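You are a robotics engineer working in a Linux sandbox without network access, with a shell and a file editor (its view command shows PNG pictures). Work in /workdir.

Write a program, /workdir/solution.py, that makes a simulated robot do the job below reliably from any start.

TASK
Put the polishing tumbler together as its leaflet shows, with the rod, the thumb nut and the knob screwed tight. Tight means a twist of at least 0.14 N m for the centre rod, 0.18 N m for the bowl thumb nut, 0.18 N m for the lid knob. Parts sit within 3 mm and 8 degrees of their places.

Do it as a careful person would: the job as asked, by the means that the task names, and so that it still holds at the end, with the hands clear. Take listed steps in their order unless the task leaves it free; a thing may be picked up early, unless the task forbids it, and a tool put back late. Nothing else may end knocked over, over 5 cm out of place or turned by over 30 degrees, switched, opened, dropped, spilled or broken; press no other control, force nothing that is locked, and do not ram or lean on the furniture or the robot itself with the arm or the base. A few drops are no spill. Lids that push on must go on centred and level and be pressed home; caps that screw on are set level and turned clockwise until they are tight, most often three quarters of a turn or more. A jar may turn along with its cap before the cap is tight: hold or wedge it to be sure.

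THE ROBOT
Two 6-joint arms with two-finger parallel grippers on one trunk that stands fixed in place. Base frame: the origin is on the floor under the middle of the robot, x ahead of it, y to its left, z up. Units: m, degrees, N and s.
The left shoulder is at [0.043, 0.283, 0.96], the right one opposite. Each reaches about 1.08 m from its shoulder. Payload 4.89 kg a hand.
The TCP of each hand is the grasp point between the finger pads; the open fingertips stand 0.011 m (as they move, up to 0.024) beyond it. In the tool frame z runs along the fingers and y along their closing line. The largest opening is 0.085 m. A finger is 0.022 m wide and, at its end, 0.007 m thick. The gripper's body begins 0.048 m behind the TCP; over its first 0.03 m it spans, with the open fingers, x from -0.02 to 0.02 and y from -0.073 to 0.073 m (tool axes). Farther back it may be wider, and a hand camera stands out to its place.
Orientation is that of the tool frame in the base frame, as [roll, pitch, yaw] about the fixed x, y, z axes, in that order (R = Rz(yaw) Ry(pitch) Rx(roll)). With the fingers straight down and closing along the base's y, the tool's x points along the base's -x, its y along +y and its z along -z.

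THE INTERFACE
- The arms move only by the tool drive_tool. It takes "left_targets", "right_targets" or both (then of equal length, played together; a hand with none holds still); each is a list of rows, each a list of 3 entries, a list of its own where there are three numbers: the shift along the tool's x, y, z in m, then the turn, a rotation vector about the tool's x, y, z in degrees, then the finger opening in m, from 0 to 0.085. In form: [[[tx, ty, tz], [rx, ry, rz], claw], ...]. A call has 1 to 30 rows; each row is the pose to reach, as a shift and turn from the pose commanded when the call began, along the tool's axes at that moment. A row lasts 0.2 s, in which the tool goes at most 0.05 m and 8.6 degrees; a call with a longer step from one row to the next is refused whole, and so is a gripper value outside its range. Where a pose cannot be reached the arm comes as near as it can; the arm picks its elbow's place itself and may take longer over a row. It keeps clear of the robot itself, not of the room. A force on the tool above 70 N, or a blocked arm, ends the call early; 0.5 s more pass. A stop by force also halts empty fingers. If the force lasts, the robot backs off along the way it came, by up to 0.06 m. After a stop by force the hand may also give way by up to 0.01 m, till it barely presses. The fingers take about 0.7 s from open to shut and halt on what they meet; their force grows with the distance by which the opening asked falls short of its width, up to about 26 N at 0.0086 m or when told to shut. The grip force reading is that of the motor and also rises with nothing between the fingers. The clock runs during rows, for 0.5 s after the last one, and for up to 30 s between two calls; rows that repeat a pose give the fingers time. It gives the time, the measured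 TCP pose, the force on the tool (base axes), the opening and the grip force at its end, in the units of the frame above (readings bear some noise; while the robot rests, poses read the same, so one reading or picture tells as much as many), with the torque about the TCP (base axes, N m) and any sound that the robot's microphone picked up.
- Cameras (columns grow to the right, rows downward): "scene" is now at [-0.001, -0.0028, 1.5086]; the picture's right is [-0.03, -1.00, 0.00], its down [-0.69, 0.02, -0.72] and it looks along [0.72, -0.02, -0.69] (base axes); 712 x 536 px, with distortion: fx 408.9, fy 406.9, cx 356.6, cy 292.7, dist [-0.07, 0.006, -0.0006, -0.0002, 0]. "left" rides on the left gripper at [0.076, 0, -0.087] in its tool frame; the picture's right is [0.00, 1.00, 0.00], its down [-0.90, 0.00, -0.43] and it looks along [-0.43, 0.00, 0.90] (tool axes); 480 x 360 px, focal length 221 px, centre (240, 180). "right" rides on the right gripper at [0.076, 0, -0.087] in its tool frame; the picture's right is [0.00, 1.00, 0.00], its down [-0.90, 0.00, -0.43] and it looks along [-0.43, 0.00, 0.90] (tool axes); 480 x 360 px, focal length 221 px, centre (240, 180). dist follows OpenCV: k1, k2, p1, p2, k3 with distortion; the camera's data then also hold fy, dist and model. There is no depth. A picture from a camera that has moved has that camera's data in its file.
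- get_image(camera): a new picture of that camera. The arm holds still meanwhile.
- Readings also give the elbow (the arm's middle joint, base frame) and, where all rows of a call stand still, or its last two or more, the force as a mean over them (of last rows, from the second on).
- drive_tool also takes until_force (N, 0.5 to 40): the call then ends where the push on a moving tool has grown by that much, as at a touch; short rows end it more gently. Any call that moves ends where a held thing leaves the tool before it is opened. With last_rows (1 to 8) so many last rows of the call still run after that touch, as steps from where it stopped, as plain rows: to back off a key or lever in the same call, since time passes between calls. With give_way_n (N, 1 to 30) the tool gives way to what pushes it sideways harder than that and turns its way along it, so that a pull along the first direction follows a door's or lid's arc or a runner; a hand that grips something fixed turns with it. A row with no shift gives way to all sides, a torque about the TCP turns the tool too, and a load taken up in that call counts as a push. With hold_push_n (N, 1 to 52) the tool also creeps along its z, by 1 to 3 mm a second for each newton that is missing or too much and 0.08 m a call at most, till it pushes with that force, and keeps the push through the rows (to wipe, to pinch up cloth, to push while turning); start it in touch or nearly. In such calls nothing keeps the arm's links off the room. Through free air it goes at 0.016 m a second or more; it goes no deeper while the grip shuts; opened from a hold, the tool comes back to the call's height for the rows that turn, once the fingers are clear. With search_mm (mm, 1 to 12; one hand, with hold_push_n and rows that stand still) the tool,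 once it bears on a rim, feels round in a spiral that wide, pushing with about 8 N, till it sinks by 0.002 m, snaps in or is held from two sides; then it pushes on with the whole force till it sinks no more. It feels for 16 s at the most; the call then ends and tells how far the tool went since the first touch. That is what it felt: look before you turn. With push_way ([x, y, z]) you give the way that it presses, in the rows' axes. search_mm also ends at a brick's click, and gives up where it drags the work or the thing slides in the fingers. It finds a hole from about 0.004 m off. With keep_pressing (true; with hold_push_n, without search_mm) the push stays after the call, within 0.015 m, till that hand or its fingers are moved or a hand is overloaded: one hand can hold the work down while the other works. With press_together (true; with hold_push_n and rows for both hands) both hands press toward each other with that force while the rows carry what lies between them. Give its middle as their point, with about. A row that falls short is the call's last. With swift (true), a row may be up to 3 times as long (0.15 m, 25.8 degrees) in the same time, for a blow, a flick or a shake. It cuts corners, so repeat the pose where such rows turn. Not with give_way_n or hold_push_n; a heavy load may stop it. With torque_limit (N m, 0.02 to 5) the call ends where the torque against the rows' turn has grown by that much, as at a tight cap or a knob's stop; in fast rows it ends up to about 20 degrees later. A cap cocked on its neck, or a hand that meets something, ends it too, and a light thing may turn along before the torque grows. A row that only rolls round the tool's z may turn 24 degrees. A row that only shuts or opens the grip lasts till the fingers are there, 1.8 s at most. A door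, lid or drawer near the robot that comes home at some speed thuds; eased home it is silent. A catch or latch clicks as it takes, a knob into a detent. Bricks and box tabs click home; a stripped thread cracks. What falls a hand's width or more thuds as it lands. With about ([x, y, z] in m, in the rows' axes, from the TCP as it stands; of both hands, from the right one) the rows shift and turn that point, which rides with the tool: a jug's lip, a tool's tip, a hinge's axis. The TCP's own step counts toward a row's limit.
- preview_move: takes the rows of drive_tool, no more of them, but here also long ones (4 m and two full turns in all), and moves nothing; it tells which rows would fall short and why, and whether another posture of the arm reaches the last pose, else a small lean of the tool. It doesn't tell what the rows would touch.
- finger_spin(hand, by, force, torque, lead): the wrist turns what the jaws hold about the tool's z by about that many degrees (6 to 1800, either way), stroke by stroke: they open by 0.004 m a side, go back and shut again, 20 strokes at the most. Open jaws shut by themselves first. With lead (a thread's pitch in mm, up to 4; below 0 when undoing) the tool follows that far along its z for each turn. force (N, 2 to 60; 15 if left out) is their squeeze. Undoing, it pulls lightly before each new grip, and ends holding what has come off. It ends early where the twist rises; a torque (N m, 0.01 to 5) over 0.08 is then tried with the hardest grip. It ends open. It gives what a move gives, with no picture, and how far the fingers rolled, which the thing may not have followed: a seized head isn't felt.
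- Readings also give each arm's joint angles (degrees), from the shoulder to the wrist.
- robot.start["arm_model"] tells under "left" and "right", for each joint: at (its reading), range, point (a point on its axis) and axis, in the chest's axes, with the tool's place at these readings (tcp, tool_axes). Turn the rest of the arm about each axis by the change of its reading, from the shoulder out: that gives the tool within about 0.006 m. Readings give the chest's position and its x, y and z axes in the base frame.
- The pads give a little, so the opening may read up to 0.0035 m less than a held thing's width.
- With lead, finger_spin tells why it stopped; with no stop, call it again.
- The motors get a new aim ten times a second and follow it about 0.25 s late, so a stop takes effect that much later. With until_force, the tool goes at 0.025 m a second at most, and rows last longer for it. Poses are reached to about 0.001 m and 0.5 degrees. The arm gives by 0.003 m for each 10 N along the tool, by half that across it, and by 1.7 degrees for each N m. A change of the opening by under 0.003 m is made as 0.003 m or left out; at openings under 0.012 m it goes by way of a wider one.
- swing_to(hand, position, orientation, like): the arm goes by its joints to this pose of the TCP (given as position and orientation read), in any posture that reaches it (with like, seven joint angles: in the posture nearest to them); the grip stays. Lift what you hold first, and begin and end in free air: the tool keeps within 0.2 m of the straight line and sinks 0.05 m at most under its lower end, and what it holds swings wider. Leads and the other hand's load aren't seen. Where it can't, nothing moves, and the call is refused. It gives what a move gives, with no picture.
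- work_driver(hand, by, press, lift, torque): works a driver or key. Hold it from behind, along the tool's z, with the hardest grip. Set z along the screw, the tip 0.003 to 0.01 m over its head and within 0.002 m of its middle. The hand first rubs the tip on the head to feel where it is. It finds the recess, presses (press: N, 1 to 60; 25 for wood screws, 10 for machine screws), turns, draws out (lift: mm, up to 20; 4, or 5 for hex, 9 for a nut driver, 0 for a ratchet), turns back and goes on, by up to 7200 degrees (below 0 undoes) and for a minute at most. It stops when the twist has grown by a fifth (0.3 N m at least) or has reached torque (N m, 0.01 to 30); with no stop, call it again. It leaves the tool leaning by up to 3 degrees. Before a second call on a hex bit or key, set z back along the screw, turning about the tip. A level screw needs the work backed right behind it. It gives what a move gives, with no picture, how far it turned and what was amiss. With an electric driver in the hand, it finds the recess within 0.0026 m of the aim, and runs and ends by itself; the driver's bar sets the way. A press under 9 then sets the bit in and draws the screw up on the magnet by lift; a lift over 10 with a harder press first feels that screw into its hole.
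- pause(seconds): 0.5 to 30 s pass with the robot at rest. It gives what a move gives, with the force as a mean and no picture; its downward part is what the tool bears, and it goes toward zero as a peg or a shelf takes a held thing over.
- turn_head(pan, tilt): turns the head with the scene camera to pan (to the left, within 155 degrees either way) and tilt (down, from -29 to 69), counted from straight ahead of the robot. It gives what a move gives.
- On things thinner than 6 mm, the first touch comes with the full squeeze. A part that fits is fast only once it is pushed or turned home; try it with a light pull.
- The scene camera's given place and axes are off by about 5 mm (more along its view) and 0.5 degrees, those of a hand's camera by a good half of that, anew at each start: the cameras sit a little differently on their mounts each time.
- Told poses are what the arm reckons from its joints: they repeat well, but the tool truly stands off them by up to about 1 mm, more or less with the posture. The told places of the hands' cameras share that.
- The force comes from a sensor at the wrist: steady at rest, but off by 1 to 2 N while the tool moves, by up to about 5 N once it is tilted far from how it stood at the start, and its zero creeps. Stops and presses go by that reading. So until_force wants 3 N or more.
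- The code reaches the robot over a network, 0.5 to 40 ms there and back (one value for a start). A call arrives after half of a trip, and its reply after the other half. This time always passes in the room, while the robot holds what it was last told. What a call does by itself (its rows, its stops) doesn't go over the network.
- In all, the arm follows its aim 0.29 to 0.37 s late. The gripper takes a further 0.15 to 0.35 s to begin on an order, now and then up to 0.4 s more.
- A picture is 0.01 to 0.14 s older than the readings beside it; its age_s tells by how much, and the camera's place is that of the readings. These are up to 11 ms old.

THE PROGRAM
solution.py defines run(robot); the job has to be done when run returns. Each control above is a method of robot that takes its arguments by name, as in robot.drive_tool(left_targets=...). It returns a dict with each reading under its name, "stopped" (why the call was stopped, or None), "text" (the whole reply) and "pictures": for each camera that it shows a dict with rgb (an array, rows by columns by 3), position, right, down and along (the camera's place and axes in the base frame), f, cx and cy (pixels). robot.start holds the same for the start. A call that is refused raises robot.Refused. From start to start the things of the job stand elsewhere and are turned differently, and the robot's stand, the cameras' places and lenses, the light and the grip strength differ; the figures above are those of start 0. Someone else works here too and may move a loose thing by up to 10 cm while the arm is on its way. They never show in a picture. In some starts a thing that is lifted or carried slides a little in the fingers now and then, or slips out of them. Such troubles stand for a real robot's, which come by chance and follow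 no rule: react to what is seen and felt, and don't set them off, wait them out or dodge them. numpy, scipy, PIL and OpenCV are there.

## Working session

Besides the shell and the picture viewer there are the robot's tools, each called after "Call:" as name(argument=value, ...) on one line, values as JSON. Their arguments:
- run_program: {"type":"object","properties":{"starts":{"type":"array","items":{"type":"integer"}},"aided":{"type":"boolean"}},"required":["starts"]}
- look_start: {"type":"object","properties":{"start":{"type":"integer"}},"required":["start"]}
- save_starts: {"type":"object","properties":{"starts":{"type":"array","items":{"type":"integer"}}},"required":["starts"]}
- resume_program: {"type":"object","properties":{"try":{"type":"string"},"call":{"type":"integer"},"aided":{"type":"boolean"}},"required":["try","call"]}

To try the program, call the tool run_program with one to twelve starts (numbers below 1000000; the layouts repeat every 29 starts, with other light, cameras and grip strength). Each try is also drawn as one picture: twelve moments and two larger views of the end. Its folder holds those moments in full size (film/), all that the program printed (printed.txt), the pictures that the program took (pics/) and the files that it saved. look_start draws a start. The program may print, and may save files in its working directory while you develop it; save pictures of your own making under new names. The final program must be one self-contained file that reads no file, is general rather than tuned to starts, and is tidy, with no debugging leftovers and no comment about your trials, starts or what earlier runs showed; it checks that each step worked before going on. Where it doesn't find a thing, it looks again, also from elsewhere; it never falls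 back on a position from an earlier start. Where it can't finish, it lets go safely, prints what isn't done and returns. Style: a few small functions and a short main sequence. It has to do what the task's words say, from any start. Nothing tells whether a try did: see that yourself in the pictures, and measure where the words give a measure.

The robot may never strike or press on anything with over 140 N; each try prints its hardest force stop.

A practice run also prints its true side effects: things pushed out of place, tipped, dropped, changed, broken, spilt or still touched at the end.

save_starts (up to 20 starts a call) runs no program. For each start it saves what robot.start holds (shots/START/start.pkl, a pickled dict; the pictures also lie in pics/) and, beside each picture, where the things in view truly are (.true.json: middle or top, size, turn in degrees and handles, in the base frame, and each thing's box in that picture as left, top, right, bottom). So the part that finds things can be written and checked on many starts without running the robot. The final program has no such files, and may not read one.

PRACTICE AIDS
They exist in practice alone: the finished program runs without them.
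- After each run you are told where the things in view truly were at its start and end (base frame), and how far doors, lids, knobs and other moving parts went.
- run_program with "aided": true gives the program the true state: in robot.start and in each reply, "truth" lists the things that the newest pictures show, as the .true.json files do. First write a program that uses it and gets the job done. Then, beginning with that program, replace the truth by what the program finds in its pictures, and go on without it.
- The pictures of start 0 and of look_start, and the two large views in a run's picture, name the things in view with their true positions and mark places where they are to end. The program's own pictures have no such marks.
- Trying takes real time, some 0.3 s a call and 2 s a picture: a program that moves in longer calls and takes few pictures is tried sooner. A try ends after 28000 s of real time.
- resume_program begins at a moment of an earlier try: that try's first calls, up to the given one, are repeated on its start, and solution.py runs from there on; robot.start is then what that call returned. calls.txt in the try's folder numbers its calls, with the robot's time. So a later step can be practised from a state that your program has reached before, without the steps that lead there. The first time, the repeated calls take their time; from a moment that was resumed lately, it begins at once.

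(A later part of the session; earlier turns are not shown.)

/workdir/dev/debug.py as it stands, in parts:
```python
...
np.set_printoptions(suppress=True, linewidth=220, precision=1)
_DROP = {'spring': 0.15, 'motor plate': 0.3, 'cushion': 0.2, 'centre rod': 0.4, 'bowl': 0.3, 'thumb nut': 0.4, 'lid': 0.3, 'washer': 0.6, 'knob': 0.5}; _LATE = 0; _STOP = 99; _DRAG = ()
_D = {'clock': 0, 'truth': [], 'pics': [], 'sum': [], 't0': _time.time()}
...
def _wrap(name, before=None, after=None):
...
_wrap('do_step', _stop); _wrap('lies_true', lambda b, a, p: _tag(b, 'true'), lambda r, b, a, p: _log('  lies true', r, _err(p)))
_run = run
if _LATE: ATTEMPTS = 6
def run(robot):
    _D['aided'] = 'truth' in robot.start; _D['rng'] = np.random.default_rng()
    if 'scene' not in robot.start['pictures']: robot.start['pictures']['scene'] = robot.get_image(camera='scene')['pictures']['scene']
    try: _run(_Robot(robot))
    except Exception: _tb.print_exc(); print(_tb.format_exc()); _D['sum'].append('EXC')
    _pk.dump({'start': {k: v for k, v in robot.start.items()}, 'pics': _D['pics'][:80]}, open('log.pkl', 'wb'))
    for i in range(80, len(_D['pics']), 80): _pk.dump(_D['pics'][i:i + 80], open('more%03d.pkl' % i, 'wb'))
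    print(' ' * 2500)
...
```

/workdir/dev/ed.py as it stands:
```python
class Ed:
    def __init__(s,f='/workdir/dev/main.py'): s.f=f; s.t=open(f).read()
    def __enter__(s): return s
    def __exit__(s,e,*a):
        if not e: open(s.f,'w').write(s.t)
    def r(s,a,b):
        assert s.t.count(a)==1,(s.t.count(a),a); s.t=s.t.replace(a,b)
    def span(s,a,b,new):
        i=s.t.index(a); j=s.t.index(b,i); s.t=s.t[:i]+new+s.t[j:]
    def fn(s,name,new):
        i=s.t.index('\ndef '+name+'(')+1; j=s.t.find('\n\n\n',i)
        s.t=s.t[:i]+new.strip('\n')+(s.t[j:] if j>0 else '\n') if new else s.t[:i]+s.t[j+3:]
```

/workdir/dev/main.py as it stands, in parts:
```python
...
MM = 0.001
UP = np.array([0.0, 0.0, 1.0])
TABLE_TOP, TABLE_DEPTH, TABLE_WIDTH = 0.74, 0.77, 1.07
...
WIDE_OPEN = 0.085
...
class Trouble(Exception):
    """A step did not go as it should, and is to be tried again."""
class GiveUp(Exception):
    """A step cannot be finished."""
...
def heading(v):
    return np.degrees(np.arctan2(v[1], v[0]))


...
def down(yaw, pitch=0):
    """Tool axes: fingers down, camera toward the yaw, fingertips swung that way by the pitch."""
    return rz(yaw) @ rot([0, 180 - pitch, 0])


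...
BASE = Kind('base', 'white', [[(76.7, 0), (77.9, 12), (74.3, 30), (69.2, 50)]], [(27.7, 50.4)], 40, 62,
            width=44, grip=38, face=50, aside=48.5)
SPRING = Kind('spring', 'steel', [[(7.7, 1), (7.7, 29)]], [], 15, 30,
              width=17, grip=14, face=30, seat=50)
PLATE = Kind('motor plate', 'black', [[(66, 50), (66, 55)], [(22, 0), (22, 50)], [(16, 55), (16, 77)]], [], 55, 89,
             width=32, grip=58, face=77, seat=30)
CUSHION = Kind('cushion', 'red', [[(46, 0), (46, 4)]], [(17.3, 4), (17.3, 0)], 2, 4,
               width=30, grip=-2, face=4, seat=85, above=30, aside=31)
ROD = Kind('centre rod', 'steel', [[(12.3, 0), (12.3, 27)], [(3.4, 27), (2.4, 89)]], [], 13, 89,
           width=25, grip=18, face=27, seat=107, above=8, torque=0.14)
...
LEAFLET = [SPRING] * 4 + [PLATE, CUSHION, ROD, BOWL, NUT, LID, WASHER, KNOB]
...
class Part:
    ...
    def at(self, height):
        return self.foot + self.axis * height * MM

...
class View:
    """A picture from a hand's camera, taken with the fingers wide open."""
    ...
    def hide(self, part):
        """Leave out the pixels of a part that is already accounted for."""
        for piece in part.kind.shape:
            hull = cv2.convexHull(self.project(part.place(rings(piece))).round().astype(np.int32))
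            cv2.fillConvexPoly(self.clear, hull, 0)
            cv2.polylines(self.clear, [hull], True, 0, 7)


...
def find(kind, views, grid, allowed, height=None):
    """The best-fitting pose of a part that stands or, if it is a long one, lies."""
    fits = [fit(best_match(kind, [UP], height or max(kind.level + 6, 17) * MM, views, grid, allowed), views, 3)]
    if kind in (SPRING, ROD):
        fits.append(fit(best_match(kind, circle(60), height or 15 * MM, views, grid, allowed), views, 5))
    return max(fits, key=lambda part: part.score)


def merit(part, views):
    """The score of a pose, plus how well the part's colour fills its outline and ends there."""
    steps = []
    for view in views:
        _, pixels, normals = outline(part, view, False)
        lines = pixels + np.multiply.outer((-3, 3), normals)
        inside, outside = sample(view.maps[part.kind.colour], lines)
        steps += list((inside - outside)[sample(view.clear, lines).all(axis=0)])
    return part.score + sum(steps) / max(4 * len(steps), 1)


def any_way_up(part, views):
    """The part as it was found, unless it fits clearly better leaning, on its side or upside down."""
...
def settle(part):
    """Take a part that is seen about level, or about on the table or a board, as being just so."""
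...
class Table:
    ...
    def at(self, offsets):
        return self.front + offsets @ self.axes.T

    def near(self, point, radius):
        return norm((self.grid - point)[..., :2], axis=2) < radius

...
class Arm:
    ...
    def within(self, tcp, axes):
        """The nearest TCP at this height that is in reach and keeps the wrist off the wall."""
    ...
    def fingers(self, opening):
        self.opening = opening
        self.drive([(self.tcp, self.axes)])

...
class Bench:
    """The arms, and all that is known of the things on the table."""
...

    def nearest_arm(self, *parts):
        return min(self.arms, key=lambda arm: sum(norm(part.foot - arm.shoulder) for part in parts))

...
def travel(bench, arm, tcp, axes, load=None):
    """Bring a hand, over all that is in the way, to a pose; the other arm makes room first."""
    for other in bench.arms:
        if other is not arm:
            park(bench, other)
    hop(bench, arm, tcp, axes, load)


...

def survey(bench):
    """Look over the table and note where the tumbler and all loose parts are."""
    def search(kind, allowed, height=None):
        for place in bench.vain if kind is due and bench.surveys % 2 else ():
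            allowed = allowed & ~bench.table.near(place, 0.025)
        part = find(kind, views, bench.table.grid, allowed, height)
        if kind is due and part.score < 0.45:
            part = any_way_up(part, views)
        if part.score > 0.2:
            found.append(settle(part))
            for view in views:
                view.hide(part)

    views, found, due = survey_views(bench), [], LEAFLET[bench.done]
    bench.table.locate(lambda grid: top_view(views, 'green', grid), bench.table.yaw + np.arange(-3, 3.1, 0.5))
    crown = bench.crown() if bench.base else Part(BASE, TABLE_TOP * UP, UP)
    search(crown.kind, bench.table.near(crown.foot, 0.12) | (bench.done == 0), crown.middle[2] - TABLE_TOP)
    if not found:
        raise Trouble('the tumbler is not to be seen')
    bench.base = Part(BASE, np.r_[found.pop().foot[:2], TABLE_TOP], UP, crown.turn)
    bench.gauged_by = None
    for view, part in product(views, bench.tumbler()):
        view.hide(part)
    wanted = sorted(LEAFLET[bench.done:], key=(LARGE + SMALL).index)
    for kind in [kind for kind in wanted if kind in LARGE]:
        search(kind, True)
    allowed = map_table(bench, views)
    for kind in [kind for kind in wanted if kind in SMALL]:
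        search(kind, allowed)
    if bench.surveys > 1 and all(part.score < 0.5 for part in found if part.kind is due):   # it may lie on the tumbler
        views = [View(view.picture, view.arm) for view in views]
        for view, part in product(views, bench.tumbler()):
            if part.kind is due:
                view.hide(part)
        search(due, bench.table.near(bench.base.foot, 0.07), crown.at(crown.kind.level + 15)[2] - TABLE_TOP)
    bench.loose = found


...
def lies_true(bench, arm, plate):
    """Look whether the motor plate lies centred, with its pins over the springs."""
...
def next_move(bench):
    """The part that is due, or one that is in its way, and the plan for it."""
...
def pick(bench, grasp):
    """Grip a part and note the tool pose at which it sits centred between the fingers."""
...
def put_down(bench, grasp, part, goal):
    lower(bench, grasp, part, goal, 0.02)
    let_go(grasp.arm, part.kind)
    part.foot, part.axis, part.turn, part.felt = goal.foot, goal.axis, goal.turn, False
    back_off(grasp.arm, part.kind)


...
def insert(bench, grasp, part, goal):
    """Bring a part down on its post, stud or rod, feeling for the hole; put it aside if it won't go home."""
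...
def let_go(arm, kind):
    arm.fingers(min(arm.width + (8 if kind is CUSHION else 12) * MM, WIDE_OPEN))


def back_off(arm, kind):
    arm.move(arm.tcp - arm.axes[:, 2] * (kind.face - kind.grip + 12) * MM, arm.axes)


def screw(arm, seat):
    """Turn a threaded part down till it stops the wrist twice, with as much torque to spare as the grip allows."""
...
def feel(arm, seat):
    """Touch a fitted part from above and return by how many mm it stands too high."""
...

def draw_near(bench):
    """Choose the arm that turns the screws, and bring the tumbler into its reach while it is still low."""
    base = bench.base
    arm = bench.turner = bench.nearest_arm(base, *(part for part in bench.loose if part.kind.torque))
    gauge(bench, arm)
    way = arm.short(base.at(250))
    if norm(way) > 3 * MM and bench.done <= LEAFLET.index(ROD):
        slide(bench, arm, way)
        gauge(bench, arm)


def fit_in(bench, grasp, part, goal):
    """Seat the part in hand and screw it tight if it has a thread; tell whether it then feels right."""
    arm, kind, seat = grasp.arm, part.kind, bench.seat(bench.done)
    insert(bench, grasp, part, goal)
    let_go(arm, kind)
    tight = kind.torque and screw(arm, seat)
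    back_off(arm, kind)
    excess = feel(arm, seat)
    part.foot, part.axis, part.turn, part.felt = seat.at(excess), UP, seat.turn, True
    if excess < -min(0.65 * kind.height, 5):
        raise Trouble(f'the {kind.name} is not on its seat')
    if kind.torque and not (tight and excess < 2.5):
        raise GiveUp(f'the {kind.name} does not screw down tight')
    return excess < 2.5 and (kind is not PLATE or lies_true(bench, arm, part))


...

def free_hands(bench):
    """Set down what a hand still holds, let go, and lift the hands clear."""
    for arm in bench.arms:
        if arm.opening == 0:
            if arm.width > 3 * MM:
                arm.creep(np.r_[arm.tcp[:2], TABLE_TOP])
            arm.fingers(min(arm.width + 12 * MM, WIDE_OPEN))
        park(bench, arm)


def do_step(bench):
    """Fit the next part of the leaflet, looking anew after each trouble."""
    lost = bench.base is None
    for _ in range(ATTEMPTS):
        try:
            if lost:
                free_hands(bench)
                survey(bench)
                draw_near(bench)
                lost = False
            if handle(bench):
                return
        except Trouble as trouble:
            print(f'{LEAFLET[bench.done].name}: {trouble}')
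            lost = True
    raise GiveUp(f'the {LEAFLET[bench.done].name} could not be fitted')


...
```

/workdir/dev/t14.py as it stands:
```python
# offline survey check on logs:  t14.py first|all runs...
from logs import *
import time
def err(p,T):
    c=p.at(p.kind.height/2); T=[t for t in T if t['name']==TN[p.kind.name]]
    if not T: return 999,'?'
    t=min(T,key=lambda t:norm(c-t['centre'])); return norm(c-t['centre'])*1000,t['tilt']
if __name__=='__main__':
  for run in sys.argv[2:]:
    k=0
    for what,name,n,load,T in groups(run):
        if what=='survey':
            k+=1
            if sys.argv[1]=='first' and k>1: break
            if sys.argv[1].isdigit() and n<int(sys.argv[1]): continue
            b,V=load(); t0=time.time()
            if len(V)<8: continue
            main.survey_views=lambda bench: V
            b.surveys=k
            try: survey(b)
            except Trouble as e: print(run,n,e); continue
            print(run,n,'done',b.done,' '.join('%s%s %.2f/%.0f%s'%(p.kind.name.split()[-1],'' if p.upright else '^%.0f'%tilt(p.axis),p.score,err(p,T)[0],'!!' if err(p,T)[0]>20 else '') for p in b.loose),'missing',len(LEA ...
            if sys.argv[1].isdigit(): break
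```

View /workdir/pics/m.png

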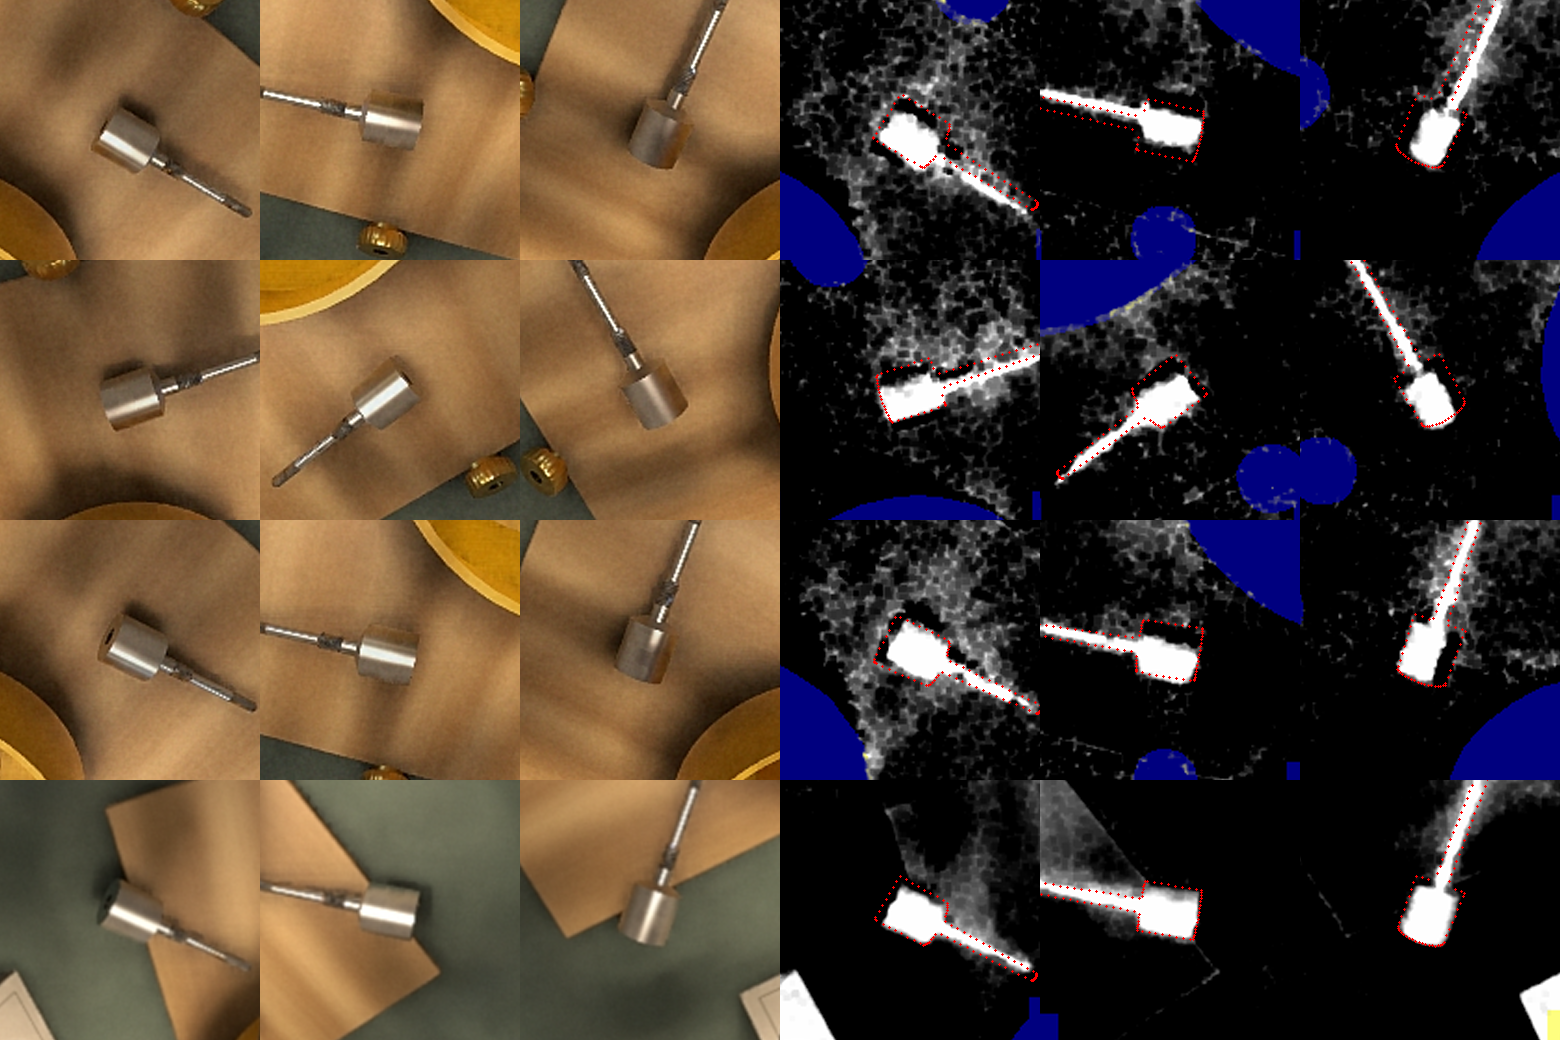

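```bash
cd /workdir/dev; cp main.py main_029.py; cat > e.py <<'EOF'
from ed import Ed
with Ed() as e:
    e.r('''    """The score of a pose, plus how well the part's colour fills its outline and ends there."""''',
        '''    """The score of a pose, blended with how well the part's colour fills its outline and ends there."""''')
    e.r("    return part.score + sum(steps) / max(4 * len(steps), 1)","    return 0.6 * part.score + 0.15 * sum(steps) / max(len(steps), 1)")
    e.span('def survey(bench):','    views, found, due = survey_views','''def seek(bench, kind, views, allowed, height):
    """The likeliest of several poses of a part that may have fallen; places tried in vain count for less."""
    poses = []
    while len(poses) < 6 and all(pose.score < 0.5 for pose in poses):
        part = find(kind, views, bench.table.grid, allowed, height)
        allowed = allowed & ~bench.table.near(part.middle, 0.02 + kind.height * MM / 3)
        if part.score < 0.45:
            part = any_way_up(part, views)
        tried = sum(norm(part.middle - place) < 0.03 for place in bench.vain)
        poses.append(replace(part, score=merit(part, views) * 0.85 ** tried))
    return max(poses, key=lambda pose: pose.score)


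def survey(bench):
    """Look over the table and note where the tumbler and all loose parts are."""
    def search(kind, allowed, height=None):
        if kind is due:
            part = seek(bench, kind, views, allowed, height)
        else:
            part = find(kind, views, bench.table.grid, allowed, height)
        if part.score > 0.2:
            found.append(settle(part))
            for view in views:
                view.hide(part)

''')
    e.span("    if bench.surveys > 1 and all(part.score < 0.5 for part in found","        search(due, bench.table.near(bench.base.foot, 0.07)",
'''    if due.colour != 'steel' and all(part.score < 0.5 for part in found if part.kind is due):
        views = [View(view.picture, view.arm) for view in views]     # it may lie on the tumbler
''')
    e.r('''    def nearest_arm(self, *parts):''','''    def tick_off(self):
        self.done, self.vain, self.failed = self.done + 1, [], []
        self.loose = [part for part in self.loose if part.kind in LEAFLET[self.done:] and not part.felt]
        if PLATE in LEAFLET[self.done - 1:self.done + 1]:
            self.gauged_by = None

    def nearest_arm(self, *parts):''')
    e.span('def fit_in(bench','def free_hands','''def secure(bench, arm, part):
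    """Screw the part on the next seat tight if it has a thread; tell whether it then feels right."""
    kind, seat = part.kind, bench.seat(bench.done)
    tight = kind.torque and screw(arm, seat)
    back_off(arm, kind)
    excess = feel(arm, seat)
    part.foot, part.axis, part.turn, part.felt = seat.at(excess), UP, seat.turn, True
    if excess < -min(0.65 * kind.height, 5):
        raise Trouble(f'the {kind.name} is not on its seat')
    if kind.torque and not (tight and excess < 2.5):
        raise GiveUp(f'the {kind.name} does not screw down tight')
    return excess < 2.5 and (kind is not PLATE or lies_true(bench, arm, part))


def fell_home(bench):
    """Feel whether a lost part has fallen on its seat, where steel hardly shows and the cushion offers no grip."""
    arm, seat = bench.turner, bench.seat(bench.done)
    if bench.surveys == 1 or seat.kind not in (SPRING, CUSHION, ROD):
        return False
    axes = down(heading(seat.foot - arm.shoulder))
    travel(bench, arm, arm.within(np.r_[seat.foot[:2], seat.at(seat.kind.height + 50)[2]], axes), axes)
    if not -2.5 < feel(arm, seat) < seat.kind.above + 2.5:
        return False
    arm.fingers(max(arm.opening, (seat.kind.width + 12) * MM))
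    return secure(bench, arm, seat)


def handle(bench):
    """Move one part; tell whether that finished the step."""
    part, grasp, goal, final = next_move(bench)
    pick(bench, grasp)
    if not final:
        put_down(bench, grasp, part, goal)
        return False
    insert(bench, grasp, part, goal)
    let_go(grasp.arm, part.kind)
    if secure(bench, grasp.arm, part):
        return True
    bench.failed.append(grasp)
    return False


''')
    e.r('''                draw_near(bench)
                lost = False
            if handle(bench):
                return
''','''                draw_near(bench)
            if (lost and fell_home(bench)) or handle(bench):
                return
            lost = False
''')
    e.r('''            do_step(bench)
''','''            do_step(bench)
            bench.tick_off()
''')
EOF
python e.py; grep -n "fit_in" *.py | grep -v main_; grep -E "cushion|TROUBLE" ../runs/029_start118/printed.txt | cut -c1-170 | head -24; grep -E "spring|TROUBLE" ../runs/029_start49/printed.txt | grep -v survey | cut -c1-170 | head -30
```

```text
e.py:43:    e.span('def fit_in(bench','def free_hands','''def secure(bench, arm, part):
[  26 #18]   survey cushion at [ 731.1 -263.6   18.7] tilt 0 hd 0 turn 0.0 sc 0.92
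[ 165 #91] TROUBLE DROP
[ 189 #110]   survey cushion at [ 731.7 -258.7   19.2] tilt 0 hd 0 turn 0.0 sc 0.93
[ 358 #194] TROUBLE DROP
[ 382 #213]   survey cushion at [ 727.7 -261.2   19.4] tilt 0 hd 0 turn 0.0 sc 0.87
[ 495 #263] inspect right cushion at [ 726.6 -260.4   20.4] tilt 0 hd 0 turn 0.0 sc 0.96 | ERR [0.6 0.6 0.4] tilt 0 turn 85
[ 509 #269] TROUBLE stopped in row 11 (right hand): the held thing left the tool; the commanded pose is now the measured one
cushion: stopped in row 11 (right hand): the held thing left the tool; the commanded pose is now the measured one
[ 534 #288]   survey cushion at [  466.  -1233.6    40.7] tilt 62 hd -136 turn 0.0 sc 0.24
[ 534 #288]   survey cushion at [ 552.3 -530.1   85.3] tilt 0 hd 0 turn 0.0 sc 0.73
[ 571 #300] inspect right cushion at [ 552.  -529.5   86. ] tilt 0 hd 0 turn 0.0 sc 0.82 | ERR [ 1.  -0.5  1. ] tilt 0 turn 30
[ 587 #306] inspect right cushion at [ 552.  -529.4   86.3] tilt 0 hd 0 turn 0.0 sc 0.83 | ERR [ 1.  -0.4  1.3] tilt 0 turn 30
[ 606 #313] TROUBLE the cushion is not where it was
cushion: the cushion is not where it was
[ 630 #330]   survey cushion at [ 492.2 -522.9   95.9] tilt 0 hd 0 turn 0.0 sc 0.29
[ 673 #342] TROUBLE the cushion is not where it was
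cushion: the cushion is not where it was
[ 695 #359]   survey cushion at [ 552.6 -529.7   85.9] tilt 0 hd 0 turn 0.0 sc 0.75
[ 733 #371] inspect right cushion at [ 552.1 -529.4   86.1] tilt 0 hd 0 turn 0.0 sc 0.82 | ERR [ 1.1 -0.4  1.1] tilt 0 turn 30
[ 750 #377] inspect right cushion at [ 551.9 -529.4   86.2] tilt 0 hd 0 turn 0.0 sc 0.82 | ERR [ 0.9 -0.4  1.2] tilt 0 turn 30
[ 750 #377] TROUBLE no hand gets at the cushion
cushion: no hand gets at the cushion
[ 772 #394]   survey cushion at [ 473.8 -734.5   25. ] tilt 33 hd 133 turn 0.0 sc 0.39
[ 772 #394]   survey cushion at [ 552.1 -529.9   85.8] tilt 0 hd 0 turn 0.0 sc 0.75
[  64 #31] inspect right spring at [738.9  42.2  -1. ] tilt 0 hd 0 turn 0.0 sc 0.68 | ERR [-0.1  0.2 -1. ] tilt 0 turn 4
[  79 #40]   in hand spring at [893. -54.  74.] tilt 0 hd -168 turn 72.1 sc 0.68 | ERR [-1.1 -0.  -1. ] tilt 0 turn 80 tool tilt 0 yaw 12 w 16.8
[  97 #49]   FELT spring -0.3
[  97 #50]   seat spring at [892.6 -53.9  50. ] tilt 0 hd 0 turn 42.0 sc 0.00 | ERR [ 0.6 -0.9  0. ] tilt 0 turn 80
[ 116 #59] inspect right spring at [680.5  93.6   7. ] tilt 0 hd 0 turn 0.0 sc 0.67 | ERR [-0.5  0.6 -1. ] tilt 0 turn 76
[ 130 #67]   in hand spring at [819.3 -49.2  91.9] tilt 0 hd -137 turn 12.2 sc 0.67 | ERR [ 0.2 -0.3 -1.1] tilt 0 turn 89 tool tilt 0 yaw 42 w 18.0
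[ 148 #76]   FELT spring -0.1
[ 148 #77]   seat spring at [819.2 -50.1  50. ] tilt 0 hd 0 turn 42.0 sc 0.00 | ERR [ 1.2 -0.1  0. ] tilt 0 turn 89
[ 165 #85] inspect right spring at [871.6  51.5  -1. ] tilt 0 hd 0 turn 0.0 sc 0.59 | ERR [-0.4  0.5 -1. ] tilt 0 turn 60
[ 183 #94] TROUBLE DROP
spring: DROP
[ 251 #127] inspect right spring at [768.4  49.3   8.5] tilt 90 hd 89 turn 0.0 sc 0.70 | ERR [-0.4  0.3  0.5] tilt 90 turn 43
[ 275 #137]   in hand spring at [ 815.3 -123.5  122.4] tilt 180 hd -101 turn 78.9 sc 0.70 | ERR [-0.7 -0.6 -0.6] tilt 0 turn 12 tool tilt 54 yaw -11 w 16.8
[ 329 #149]   in hand spring at [ 759.6 -147.    28. ] tilt 90 hd -158 turn 22.3 sc 0.70 | ERR [-0.4 -0.5  0. ] tilt 90 turn 66 tool tilt 37 yaw 21 w 16.4
[ 334 #153] TROUBLE the spring did not go home
spring: the spring did not go home
[ 404 #187] inspect right spring at [ 732.  -155.9    8.5] tilt 90 hd 26 turn 0.0 sc 0.52 | ERR [-0.6  0.7  0.5] tilt 90 turn 67
[ 423 #195]   in hand spring at [ 815.  -123.4  122.3] tilt 180 hd -66 turn 7.9 sc 0.52 | ERR [ 0.  -0.5  0.3] tilt 179 turn 72 tool tilt 54 yaw -83 w 16.8
[ 478 #207]   in hand spring at [744.6 -44.9  27.9] tilt 90 hd -122 turn 32.9 sc 0.52 | ERR [-0.2  0.3 -0.1] tilt 90 turn 14 tool tilt 38 yaw -121 w 16.8
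[ 485 #211] TROUBLE the spring did not go home
spring: the spring did not go home
[ 555 #243] inspect right spring at [748.  -46.    8.5] tilt 90 hd -122 turn 0.0 sc 0.72 | ERR [-0.   0.3  0.5] tilt 90 turn 14
[ 576 #252]   in hand spring at [ 815.4 -122.7   91.8] tilt 0 hd -170 turn 9.4 sc 0.72 | ERR [ 0.4 -0.7 -0.2] tilt 1 turn 32 tool tilt 54 yaw -80 w 16.8
[ 633 #265]   in hand spring at [730.5 -18.7  20.6] tilt 0 hd -125 turn 12.9 sc 0.72 | ERR [-0.5  0.2 -0.4] tilt 0 turn 35 tool tilt 54 yaw -257 w 16.4
[ 640 #269] TROUBLE the spring did not go home
spring: the spring did not go home
[ 708 #301] inspect right spring at [730.3 -18.9  -1. ] tilt 0 hd 0 turn 0.0 sc 0.69 | ERR [ 0.3  0.1 -1. ] tilt 0 turn 35
[ 724 #310]   in hand spring at [ 815.  -124.    92.1] tilt 0 hd 12 turn 11.9 sc 0.69 | ERR [-1.  -0.  -0.9] tilt 0 turn 46 tool tilt 0 yaw 12 w 17.6
[ 773 #322]   in hand spring at [ 729.7 -104.7   20. ] tilt 0 hd 15 turn 15.2 sc 0.69 | ERR [-0.3  0.3 -1. ] tilt 1 turn 37 tool tilt 0 yaw 15 w 16.8
[ 781 #326] TROUBLE the spring did not go home
```

```bash
cd /workdir/dev; export OMP_NUM_THREADS=1; (timeout 1500 python t14.py all 029_start116 029_start55 029_start46 029_start47 029_start50 029_start49 > o1.txt 2>&1 &  timeout 1500 python t14.py all 029_start51 029_start48 029_start52 029_start54 029_start118 029_start45 > o2.txt 2>&1; wait); cat o1.txt o2.txt | python -c "
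import sys,re
L=['spring']*4+'plate cushion rod bowl nut lid washer knob'.split()
for l in sys.stdin:
    m=re.match(r'\S+start(\d+) (\d+) done (\d+) (.*) missing (\S+) (\S+)',l)
    if not m: print(l.strip()); continue
    P=re.findall(r'\S+ \S+',m[4]); print(m[1],m[2],[p for p in P if p.startswith(L[int(m[3])]) or '!!' in p],m[5],m[6])
"
```

```text
Still running in the background as job /tmp/bash_jobs.1000/ca6565826ff5 (pid 3080).
```

```bash
cat /tmp/bash_jobs.1000/ca6565826ff5/stdout | tr -d "'[]" | sed 's/spring/s/g'
```

```text
116 19 s^90 0.71/4, s^90 0.73/3, s 0.68/4, s 0.69/4 0 6s
116 285 rod^90 0.49/2 0 27s
116 315 rod^90 0.43/2 0 27s
116 347 rod^95 0.46/296!! 0 32s
116 383 rod^90 0.43/4 0 27s
116 415 rod^90 0.42/3 0 28s
116 445 rod^90 0.43/1 0 28s
116 477 rod^90 0.42/2 0 27s
116 521 rod^90 0.43/3 0 27s
116 727 washer 0.75/4 0 1s
116 798 knob 0.80/1 0 1s
55 19 s 0.73/2, s 0.78/5, s^90 0.71/1, s 0.71/2 1 6s
55 147 s^90 0.73/1 0 4s
55 327 rod^60 0.47/11 0 33s
55 371 rod^60 0.48/11 0 32s
55 405 rod^63 0.50/13 0 32s
55 503 rod^90 0.56/2 0 3s
55 622 nut 0.56/3 0 2s
55 680 nut 0.78/0 0 2s
55 752 lid 0.77/1 0 1s
46 19 s^90 0.50/2, s^90 0.67/3, s 0.45/5, s 0.42/2 0 47s
46 93 s 0.67/1, s 0.63/2, s^90 0.68/2 0 5s
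46 133 s^90 0.72/1, s 0.63/1, s^90 0.59/1 0 5s
46 236 s^90 0.73/1 0 4s
46 503 nut 0.86/1 0 2s
46 602 washer 0.83/1 0 1s
47 19 s 0.62/2, s 0.70/3, s 0.62/2, s^90 0.52/4 0 6s
47 87 s 0.75/2, s 0.61/1, s^90 0.56/1 0 5s
47 125 s^90 0.66/2, s 0.66/3, s 0.60/1 0 5s
47 262 plate^49 0.67/2 0 13s
47 482 lid 0.78/1 0 1s
47 546 washer 0.77/0 0 1s
50 19 s 0.57/5, s^90 0.50/5, s 0.53/5, s 0.49/6 0 24s
50 84 s 0.54/4, s^90 0.56/6, s^90 0.46/5 0 30s
50 129 s^90 0.72/1, s^90 0.63/2, s 0.61/1 0 5s
50 231 bowl 0.71/999!!, plate 0.80/999!!, lid 0.86/999!!, cushion 0.84/999!!, washer 0.91/999!!, nut 0.83/999!!, knob 0.63/999!!, rod^90 0.48/999!!, s 0.67/999!! 0 4s
50 496 bowl 0.69/0 0 2s
49 19 s 0.71/5, s^90 0.69/5, s 0.60/4, s 0.64/5 0 6s
49 114 s^90 0.74/2 1 26s
49 173 rod 0.33/44!!, s^90 0.64/2, s 0.42/195!! 0 25s
49 231 s^90 0.64/1, s^62 0.50/189!! 0 25s
49 289 s 0.71/3, s 0.37/187!! 0 24s
49 346 s 0.67/3, s^34 0.52/192!! 0 14s
49 402 s 0.67/1 1 24s
49 460 s 0.73/3, s 0.42/193!! 0 24s
49 519 s 0.78/2 1 24s
49 578 s 0.60/1, s 0.35/185!! 0 24s
49 634 s 0.79/2, s^61 0.37/211!! 0 24s
49 693 s 0.74/3, s^63 0.52/193!! 0 21s
49 752 s 0.73/3, s 0.36/189!! 0 24s
49 808 s 0.78/2, s^61 0.54/189!! 0 7s
51 19 s 0.73/7, s 0.61/2, s 0.56/2, s 0.50/3 0 26s
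51 56 s 0.71/2, s 0.65/3, s 0.62/2, s 0.75/2 0 6s
51 177 s 0.71/2 0 4s
51 333 rod^90 0.45/3 0 28s
51 377 rod^83 0.44/5 0 32s
51 427 rod^90 0.49/1 0 28s
51 477 rod^32 0.42/38!! 0 32s
51 516 rod^84 0.48/5 0 28s
51 554 rod^32 0.49/36!! 0 32s
51 592 rod^90 0.43/3 0 28s
51 684 bowl 0.71/1 0 2s
51 756 nut 0.59/4 0 2s
48 19 s^90 0.71/2, s^90 0.66/1, s 0.60/2, s 0.70/1 0 6s
48 58 s^90 0.73/2, s 0.68/2, s^90 0.67/2, s 0.73/2 0 6s
48 191 s^90 0.69/2 0 4s
48 371 cushion 0.84/1 0 3s
48 435 rod^153 0.50/31!! 0 31s
48 466 rod^90 0.56/2 0 8s
48 496 rod^90 0.60/2 0 3s
48 534 rod^134 0.51/19 0 7s
48 654 bowl 0.76/0 0 2s
48 779 washer 0.86/1 0 1s
48 818 washer 0.89/1 0 1s
48 855 washer 0.88/1 0 1s
48 920 knob 0.79/1 0 1s
52 19 s^90 0.54/5, s 0.72/5, s 0.56/6, s 0.49/9 0 25s
52 57 s^90 0.59/4, s^90 0.57/5, s 0.52/2, s 0.54/3 0 6s
52 282 rod^90 0.57/5 0 3s
52 396 bowl 0.69/2 0 2s
52 523 washer 0.81/2 0 1s
54 19 s^90 0.73/4, s 0.72/3, s^90 0.70/4, s 0.60/3 0 6s
54 469 washer 0.83/1 0 1s
54 533 knob 0.82/1 0 1s
118 18 s^90 0.68/4, s 0.69/5, s 0.76/4, s 0.68/5 0 6s
118 110 s 0.72/2, s^90 0.70/2 0 4s
118 213 plate 0.81/2 0 3s
118 330 cushion^66 0.36/328!!, rod^90 0.27/432!!, cushion 0.73/2 0 26s
118 359 cushion^64 0.39/328!!, rod^90 0.27/433!!, cushion 0.75/2 0 26s
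118 394 cushion^54 0.28/331!!, rod^90 0.27/429!!, cushion 0.75/2 1 32s
118 511 cushion^63 0.35/328!!, cushion 0.72/2 0 32s
118 546 cushion^69 0.36/328!!, rod 0.34/44!!, cushion 0.72/2 0 32s
118 588 cushion^61 0.33/326!!, cushion 0.77/3 0 32s
118 673 cushion 0.35/390!!, rod 0.37/47!!, cushion 0.72/2 -1 31s
118 708 cushion^66 0.34/328!!, cushion 0.73/2 0 30s
118 750 cushion^34 0.28/401!!, rod 0.32/44!!, cushion 0.75/2 -1 29s
45 19 s 0.58/3, s 0.64/3, s 0.58/5, s 0.66/4 0 6s
45 255 rod^90 0.68/4 0 17s
45 329 rod^97 0.69/2 0 12s
45 365 rod^98 0.39/615!! 0 31s
45 409 rod^95 0.69/2 0 27s
45 459 rod^98 0.69/2 0 7s
45 497 rod^96 0.76/2 0 27s
45 527 rod^90 0.40/613!! 0 32s
45 559 rod^95 0.64/3 0 27s
45 595 rod^103 0.67/5 0 21s
45 627 rod^90 0.39/279!! 0 32s
45 677 rod^84 0.38/279!! 0 31s
45 733 rod^90 0.38/278!! 0 31s
```

```bash
cd /workdir/dev; grep -E "gauge" ../runs/029_start49/printed.txt | head -2;  grep -E "gauge" ../runs/029_start118/printed.txt | head -8; sed -n '92,96p' ../runs/029_start49/calls.txt | cut -c1-200; sed -n '267,271p' ../runs/029_start118/calls.txt | cut -c1-200
cat > e.py <<'EOF'
from ed import Ed
with Ed('/workdir/dev/debug.py') as e:
    e.span("_DROP = {'spring'","_D = {","_DROP = {}; _LATE = 0; _STOP = 99; _DRAG = (); _RESUME = None\n_ALL = {'spring': 0.15, 'motor plate': 0.3, 'cushion': 0.2, 'centre rod': 0.4, 'bowl': 0.3, 'thumb nut': 0.4, 'lid': 0.3, 'washer': 0.6, 'knob': 0.5}\n")
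    e.r("_run = run\n","""_run = run
if _RESUME:
    _init = Bench.__init__
    def _init2(b, robot):
        _init(b, robot); b.done, x, y, turn = _RESUME; b.surveys = 1; _D['base'] = Part(BASE, np.array([x, y, TABLE_TOP]), UP, turn)
        for a in b.arms: a.opening = WIDE_OPEN if a.width > 0.08 else 0
    Bench.__init__ = _init2
    _wrap('free_hands', lambda b: setattr(b, 'base', b.base or _D['base']))
""")
EOF
python e.py; cat main.py debug.py | sed 's/_RESUME = None/_RESUME = (2, 0.854, -0.0887, 42.0)/; s/_STOP = 99/_STOP = 5/' > ../solution.py
```

```text
[  49 #25] gauge right base at [854.  -88.7   0. ] tilt 0 hd 0 turn 42.0 sc 0.00 | ERR [-0.  -0.7  0. ] tilt 0 turn 42 mount [-0.1 -1.   7.8  0.5 -2.2 -0.9]
[ 235 #120] gauge right base at [854.  -88.7   0. ] tilt 0 hd 0 turn 42.0 sc 0.00 | ERR [ 0.  -0.7  0. ] tilt 0 turn 42 mount [-0.1 -1.   7.8  0.5 -2.2 -0.9]
[  46 #24] gauge right base at [ 551.1 -530.4    0. ] tilt 0 hd 0 turn 9.2 sc 0.00 | ERR [ 0.1 -0.4  0. ] tilt 0 turn 9 mount [ 2.3 -2.7 -1.1 -0.3  1.6  0.7]
[ 207 #116] gauge right base at [ 551.2 -530.5    0. ] tilt 0 hd 0 turn 9.2 sc 0.00 | ERR [ 0.2 -0.5  0. ] tilt 0 turn 9 mount [ 2.3 -2.7 -1.1 -0.3  1.6  0.7]
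[ 329 #182] gauge right base at [ 551.2 -530.2    0. ] tilt 0 hd 0 turn 9.2 sc 0.00 | ERR [ 0.2 -0.2  0. ] tilt 0 turn 9 mount [ 2.3 -2.7 -1.1 -0.3  1.6  0.7]
[ 400 #219] gauge right base at [ 551.2 -530.4    0. ] tilt 0 hd 0 turn 9.2 sc 0.00 | ERR [ 0.2 -0.4  0. ] tilt 0 turn 9 mount [ 2.3 -2.7 -1.1 -0.3  1.6  0.7]
[ 480 #256] gauge right motor plate at [ 551.  -530.5   30. ] tilt 0 hd 0 turn 9.2 sc 0.00 | ERR [ 1.  -0.5  0.5] tilt 0 turn 9 mount [ 2.3 -2.7 -1.1 -0.3  1.6  0.7]
[ 556 #294] gauge right motor plate at [ 551.1 -530.5   30. ] tilt 0 hd 0 turn 9.2 sc 0.00 | ERR [ 1.1 -0.5  0.5] tilt 0 turn 9 mount [ 2.3 -2.7 -1.1 -0.3  1.6  0.7]
[ 658 #336] gauge right motor plate at [ 551.  -530.3   30. ] tilt 0 hd 0 turn 9.2 sc 0.00 | ERR [ 1.  -0.3  0.5] tilt 0 turn 9 mount [ 2.3 -2.7 -1.1 -0.3  1.6  0.7]
[ 719 #365] gauge right motor plate at [ 551.  -530.4   30. ] tilt 0 hd 0 turn 9.2 sc 0.00 | ERR [ 1.  -0.4  0.5] tilt 0 turn 9 mount [ 2.3 -2.7 -1.1 -0.3  1.6  0.7]
92 180.1 s drive_tool
93 181.8 s drive_tool
94 183.1 s drive_tool
95 184.5 s drive_tool
96 188.2 s drive_tool
267 504.9 s drive_tool
268 506.5 s drive_tool
269 509.3 s drive_tool
270 510.5 s drive_tool
271 512.8 s drive_tool
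```

Call:
resume_program(try="029_start49", call=94, aided=true)

```text
start 49: the program ran to its end; ended at 431 s after 111 calls; force stops 0; side effects: none; picture: runs/030_start49/film.png
truly, at the start (base frame, m): tumbler base middle [0.854, -0.088, 0.771], turned -93.0 degrees; coil spring middle [0.769, 0.064, 0.748], turned -2.0 degrees; coil spring middle [0.739, 0.042, 0.755], turned 49.0 degrees; coil spring middle [0.872, 0.051, 0.755], turned 105.0 degrees; coil spring middle [0.681, 0.093, 0.763], turned 121.0 degrees; motor plate middle [0.91, 0.249, 0.792], turned -90.0 degrees; rubber cushion middle [0.74, 0.25, 0.762], turned -90.0 degrees; tumbler bowl middle [0.925, -0.28, 0.783], turned -90.0 degrees; tumbler lid middle [0.7, -0.305, 0.76], turned -10.0 degrees; lid washer middle [0.705, -0.425, 0.758], turned -90.0 degrees; centre rod middle [1.043, -0.43, 0.752], turned -70.0 degrees; bowl thumb nut middle [0.888, -0.452, 0.755], turned 47.0 degrees; lid knob middle [0.785, -0.425, 0.757], turned -90.0 degrees; spring board middle [0.824, 0.209, 0.752], turned -90.0 degrees; bowl board middle [0.835, -0.33, 0.754], turned -90.0 degrees
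truly, at the end (base frame, m): tumbler base middle [0.854, -0.088, 0.771], turned -93.0 degrees; coil spring middle [0.815, -0.124, 0.805], turned 78.0 degrees; coil spring middle [0.818, -0.05, 0.805], turned 134.0 degrees; motor plate middle [0.854, -0.088, 0.814], turned -93.0 degrees; rubber cushion middle [0.74, 0.25, 0.762], turned -90.0 degrees; tumbler bowl middle [0.925, -0.28, 0.783], turned -90.0 degrees; tumbler lid middle [0.7, -0.305, 0.76], turned -10.0 degrees; lid washer middle [0.705, -0.425, 0.758], turned -90.0 degrees; centre rod middle [1.043, -0.43, 0.752], turned -70.0 degrees; bowl thumb nut middle [0.888, -0.452, 0.755], turned 47.0 degrees; lid knob middle [0.785, -0.425, 0.757], turned -90.0 degrees
                                                                                                                                                                                                                                                                                                                                                                                                                                                                                                                                                                                                                                                                                                                                                                                                                                                                                                                                                                                                                                                                                                                                                                                                                                                                                                                                                                                                                                                                                                                                                                                                                                                                                                                           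                                                                                                                                                                                                                                                                                                                                                                                                                                                                                                                                                                                                                                                                                                                                                                                                                                            
SUM t=431 real=376 s-0x3 p1
```

```bash
cd /workdir/dev; cat main.py debug.py | sed 's/_RESUME = None/_RESUME = (5, 0.551, -0.5305, 9.2)/; s/_STOP = 99/_STOP = 7/' > ../solution.py; grep -n -B6 -A8 "FELT centre rod" ../runs/029_start54/printed.txt | cut -c1-200; grep -n "inserted\|lowered" ../runs/029_start54/printed.txt | sed -n 12,18p; grep gauge ../runs/029_start54/printed.txt | tail -3
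```

```text
123-[ 721 #294]       r finger_spin ['hand', 'by', 'force', 'torque', 'lead'] [838.3 -21.4 152.5] F [0.6, 0.8, -0.1] w 38.1 fingers rolled: 1060.0 | strokes: 7
124-[ 794 #296]       r finger_spin ['hand', 'by', 'force', 'torque', 'lead'] [839.9 -21.5 149.2] F [0.9, 0.6, -0.2] w 38.1 fingers rolled: 1060.0 | strokes: 7
125-[ 813 #298]       r finger_spin ['hand', 'by', 'force', 'torque', 'lead'] [840.  -20.3 150.6] F [0.7, 0.4, -0.6] w 38.1 fingers rolled: 27.0 | strokes: 2 | stopped: the twist at the wrist rose to 
126-[ 828 #300]       r finger_spin ['hand', 'by', 'force', 'torque', 'lead'] [840.  -20.3 149.8] F [0.7, 1.1, -0.2] w 37.4 fingers rolled: 0.0 | strokes: 2 | stopped: the twist at the wrist rose to t
127-[ 833 #303]       r drive_tool ['until_force'] [840.1 -20.5 157.5] F [0.9, 0.6, 1.3] w 12.9 stopped in row 13 (right hand): touch
128-[ 835 #304]       r drive_tool ['until_force'] [840.  -20.5 157.5] F [1.1, 0.6, 0.9] w 12.9 stopped in row 4 (right hand): touch
129:[ 835 #304]   FELT centre rod -0.7
130-[ 835 #305]   seat centre rod at [839.6 -20.3 107. ] tilt 0 hd 0 turn 38.8 sc 0.00 | ERR [ 0.6  1.7 -0.5] tilt 0 turn 42
131-[ 854 #314] inspect right bowl at [ 872.3 -213.7    8. ] tilt 0 hd 0 turn 0.0 sc 0.95 | ERR [0.3 0.3 0. ] tilt 0 turn 42
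132-[ 854 #314]   pick tool tilt 10 roll 5 width 44 open 56 bite 10.1 cost 72
133-[ 865 #318]   gripped w 44.1 [ 869.3 -213.7   70.8]
134-[ 872 #321] TROUBLE DROP
135-bowl: DROP
136-[ 903 #342]   survey base at [840.1 -20.9   0. ] tilt 0 hd 0 turn 38.8 sc 0.00
137-[ 903 #342]   survey bowl at [620.9 -82.5   0. ] tilt 0 hd 0 turn 0.0 sc 0.80
95:[ 443 #215]   inserted [-0.2 -0.3 -0.1]
107:[ 534 #248]   lowered [0.5 0.1 0.2]
114:[ 607 #271]   lowered [-0.   0.1  0.2]
121:[ 648 #291]   lowered [-0.2 -0.4 -0.5]
122:[ 648 #291]   inserted [-0.2 -0.4 -0.5]
149:[ 968 #367]   lowered [ 0. -0.  0.]
150:[ 968 #367]   inserted [ 0. -0.  0.]
[ 919 #348] gauge right motor plate at [839.6 -20.7  30. ] tilt 0 hd 0 turn 38.8 sc 0.00 | ERR [-0.4  0.3  0.5] tilt 0 turn 40 mount [ 2.2 -1.7  5.1 -1.5  1.9  1.6]
[1348 #475] gauge right lid at [839.4 -20.6 153. ] tilt 0 hd 0 turn 38.8 sc 0.00 | ERR [0.4 0.4 0.5] tilt 0 turn 68 mount [ 2.2 -1.7  5.1 -1.5  1.9  1.6]
[1471 #539] gauge right lid at [839.3 -20.8 153. ] tilt 0 hd 0 turn 38.8 sc 0.00 | ERR [0.3 0.2 0.5] tilt 0 turn 68 mount [ 2.2 -1.7  5.1 -1.5  1.9  1.6]
```

Call:
resume_program(try="029_start118", call=269, aided=true)

```text
start 118: the program ran to its end; ended at 913 s after 113 calls; force stops 0; side effects: none; picture: runs/031_start118/film.png
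truly, at the start (base frame, m): tumbler base middle [0.551, -0.53, 0.771], turned -126.0 degrees; coil spring middle [0.55, -0.337, 0.748], turned -51.0 degrees; coil spring middle [0.662, -0.409, 0.763], turned -122.0 degrees; coil spring middle [0.607, -0.355, 0.763], turned -126.0 degrees; coil spring middle [0.744, -0.465, 0.763], turned -139.0 degrees; motor plate middle [0.842, -0.387, 0.792], turned -139.0 degrees; rubber cushion middle [0.73, -0.259, 0.762], turned -139.0 degrees; tumbler bowl middle [0.492, -0.746, 0.783], turned -135.0 degrees; tumbler lid middle [0.364, -0.619, 0.76], turned -135.0 degrees; lid washer middle [0.234, -0.693, 0.758], turned -135.0 degrees; centre rod middle [0.456, -0.86, 0.76], turned -139.0 degrees; bowl thumb nut middle [0.308, -0.822, 0.755], turned -85.0 degrees; lid knob middle [0.287, -0.72, 0.757], turned 131.0 degrees; bowl board middle [0.393, -0.718, 0.754], turned -135.0 degrees; spring board middle [0.756, -0.349, 0.752], turned -139.0 degrees
truly, at the end (base frame, m): tumbler base middle [0.551, -0.53, 0.771], turned -126.0 degrees; coil spring middle [0.56, -0.582, 0.805], turned -93.0 degrees; coil spring middle [0.602, -0.521, 0.805], turned -133.0 degrees; coil spring middle [0.542, -0.479, 0.805], turned -103.0 degrees; coil spring middle [0.499, -0.539, 0.805], turned -178.0 degrees; motor plate middle [0.551, -0.53, 0.814], turned 146.0 degrees; rubber cushion middle [0.552, -0.529, 0.827], turned 166.0 degrees; tumbler bowl middle [0.492, -0.746, 0.783], turned -135.0 degrees; tumbler lid middle [0.364, -0.619, 0.76], turned -135.0 degrees; lid washer middle [0.234, -0.693, 0.758], turned -135.0 degrees; centre rod middle [0.551, -0.53, 0.892], turned 2.0 degrees; bowl thumb nut middle [0.308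, -0.822, 0.755], turned -85.0 degrees; lid knob middle [0.287, -0.72, 0.757], turned 131.0 degrees; bowl board middle [0.393, -0.718, 0.754], turned -135.0 degrees
                                                                                                                                                                                                                                                                                                                                                                                                                                                                                                                                                                                                                                                                                                                                                                                                                                                                                                                                                                                                                                                                                                                                                                                                                                                                                                                                                                                                                                                                                                                                                                                                                                                                                                                                                                                                                                                                                                                                                                                                                                                                                                                                                                                                                                                                                                                           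                                                                                                                                                                                                                                            
SUM t=913 real=891 c1x2 r-0
```

```bash
cd /workdir/dev; cat main.py debug.py | sed 's/_RESUME = None/_RESUME = (6, 0.8396, -0.0207, 38.8)/; s/_STOP = 99/_STOP = 7/' > ../solution.py
```

```text
(no output)
```

Call:
resume_program(try="029_start54", call=291, aided=true)

```text
start 54: the program ran to its end; ended at 983 s after 62 calls; force stops 0; side effects: none; picture: runs/032_start54/film.png
truly, at the start (base frame, m): tumbler base middle [0.846, -0.02, 0.771], turned -96.0 degrees; coil spring middle [0.81, 0.108, 0.748], turned 179.0 degrees; coil spring middle [0.653, 0.141, 0.763], turned 155.0 degrees; coil spring middle [0.84, 0.105, 0.748], turned -1.0 degrees; coil spring middle [0.766, 0.096, 0.755], turned -142.0 degrees; motor plate middle [0.881, 0.293, 0.792], turned -91.0 degrees; rubber cushion middle [0.711, 0.295, 0.762], turned -91.0 degrees; tumbler bowl middle [0.872, -0.214, 0.783], turned -3.0 degrees; tumbler lid middle [0.689, -0.241, 0.76], turned -92.0 degrees; lid washer middle [0.645, -0.385, 0.758], turned -92.0 degrees; centre rod middle [1.056, -0.373, 0.749], turned -146.0 degrees; bowl thumb nut middle [0.811, -0.368, 0.755], turned -70.0 degrees; lid knob middle [0.748, -0.392, 0.757], turned -41.0 degrees; spring board middle [0.795, 0.254, 0.752], turned -91.0 degrees; bowl board middle [0.778, -0.294, 0.754], turned -92.0 degrees
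truly, at the end (base frame, m): tumbler base middle [0.839, -0.022, 0.771], turned -96.0 degrees; coil spring middle [0.799, -0.055, 0.805], turned 118.0 degrees; coil spring middle [0.806, 0.018, 0.805], turned -117.0 degrees; motor plate middle [0.839, -0.023, 0.814], turned -95.0 degrees; rubber cushion middle [0.84, -0.021, 0.827], turned -111.0 degrees; tumbler bowl middle [0.872, -0.214, 0.783], turned -3.0 degrees; tumbler lid middle [0.689, -0.241, 0.76], turned -92.0 degrees; lid washer middle [0.645, -0.385, 0.758], turned -92.0 degrees; centre rod middle [0.839, -0.023, 0.892], turned -3.0 degrees; bowl thumb nut middle [0.811, -0.368, 0.755], turned -70.0 degrees; lid knob middle [0.748, -0.392, 0.757], turned -41.0 degrees
                                                                                                                                                                                                                                                                                                                                                                                                                                                                                                                                                                                                                                                                                                                                                                                                                                                                                                                                                                                                                                                                                                                                                                                                                                                                                                                                                                                                                                                                                                                                                                                                                                                                                                                   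                                                                                                                                                                                                                                                                                                                                                                                                                                                                                                                                                                                                                                                                                                                                                                                                                                                     
SUM t=983 real=1059 r7 r-0
```

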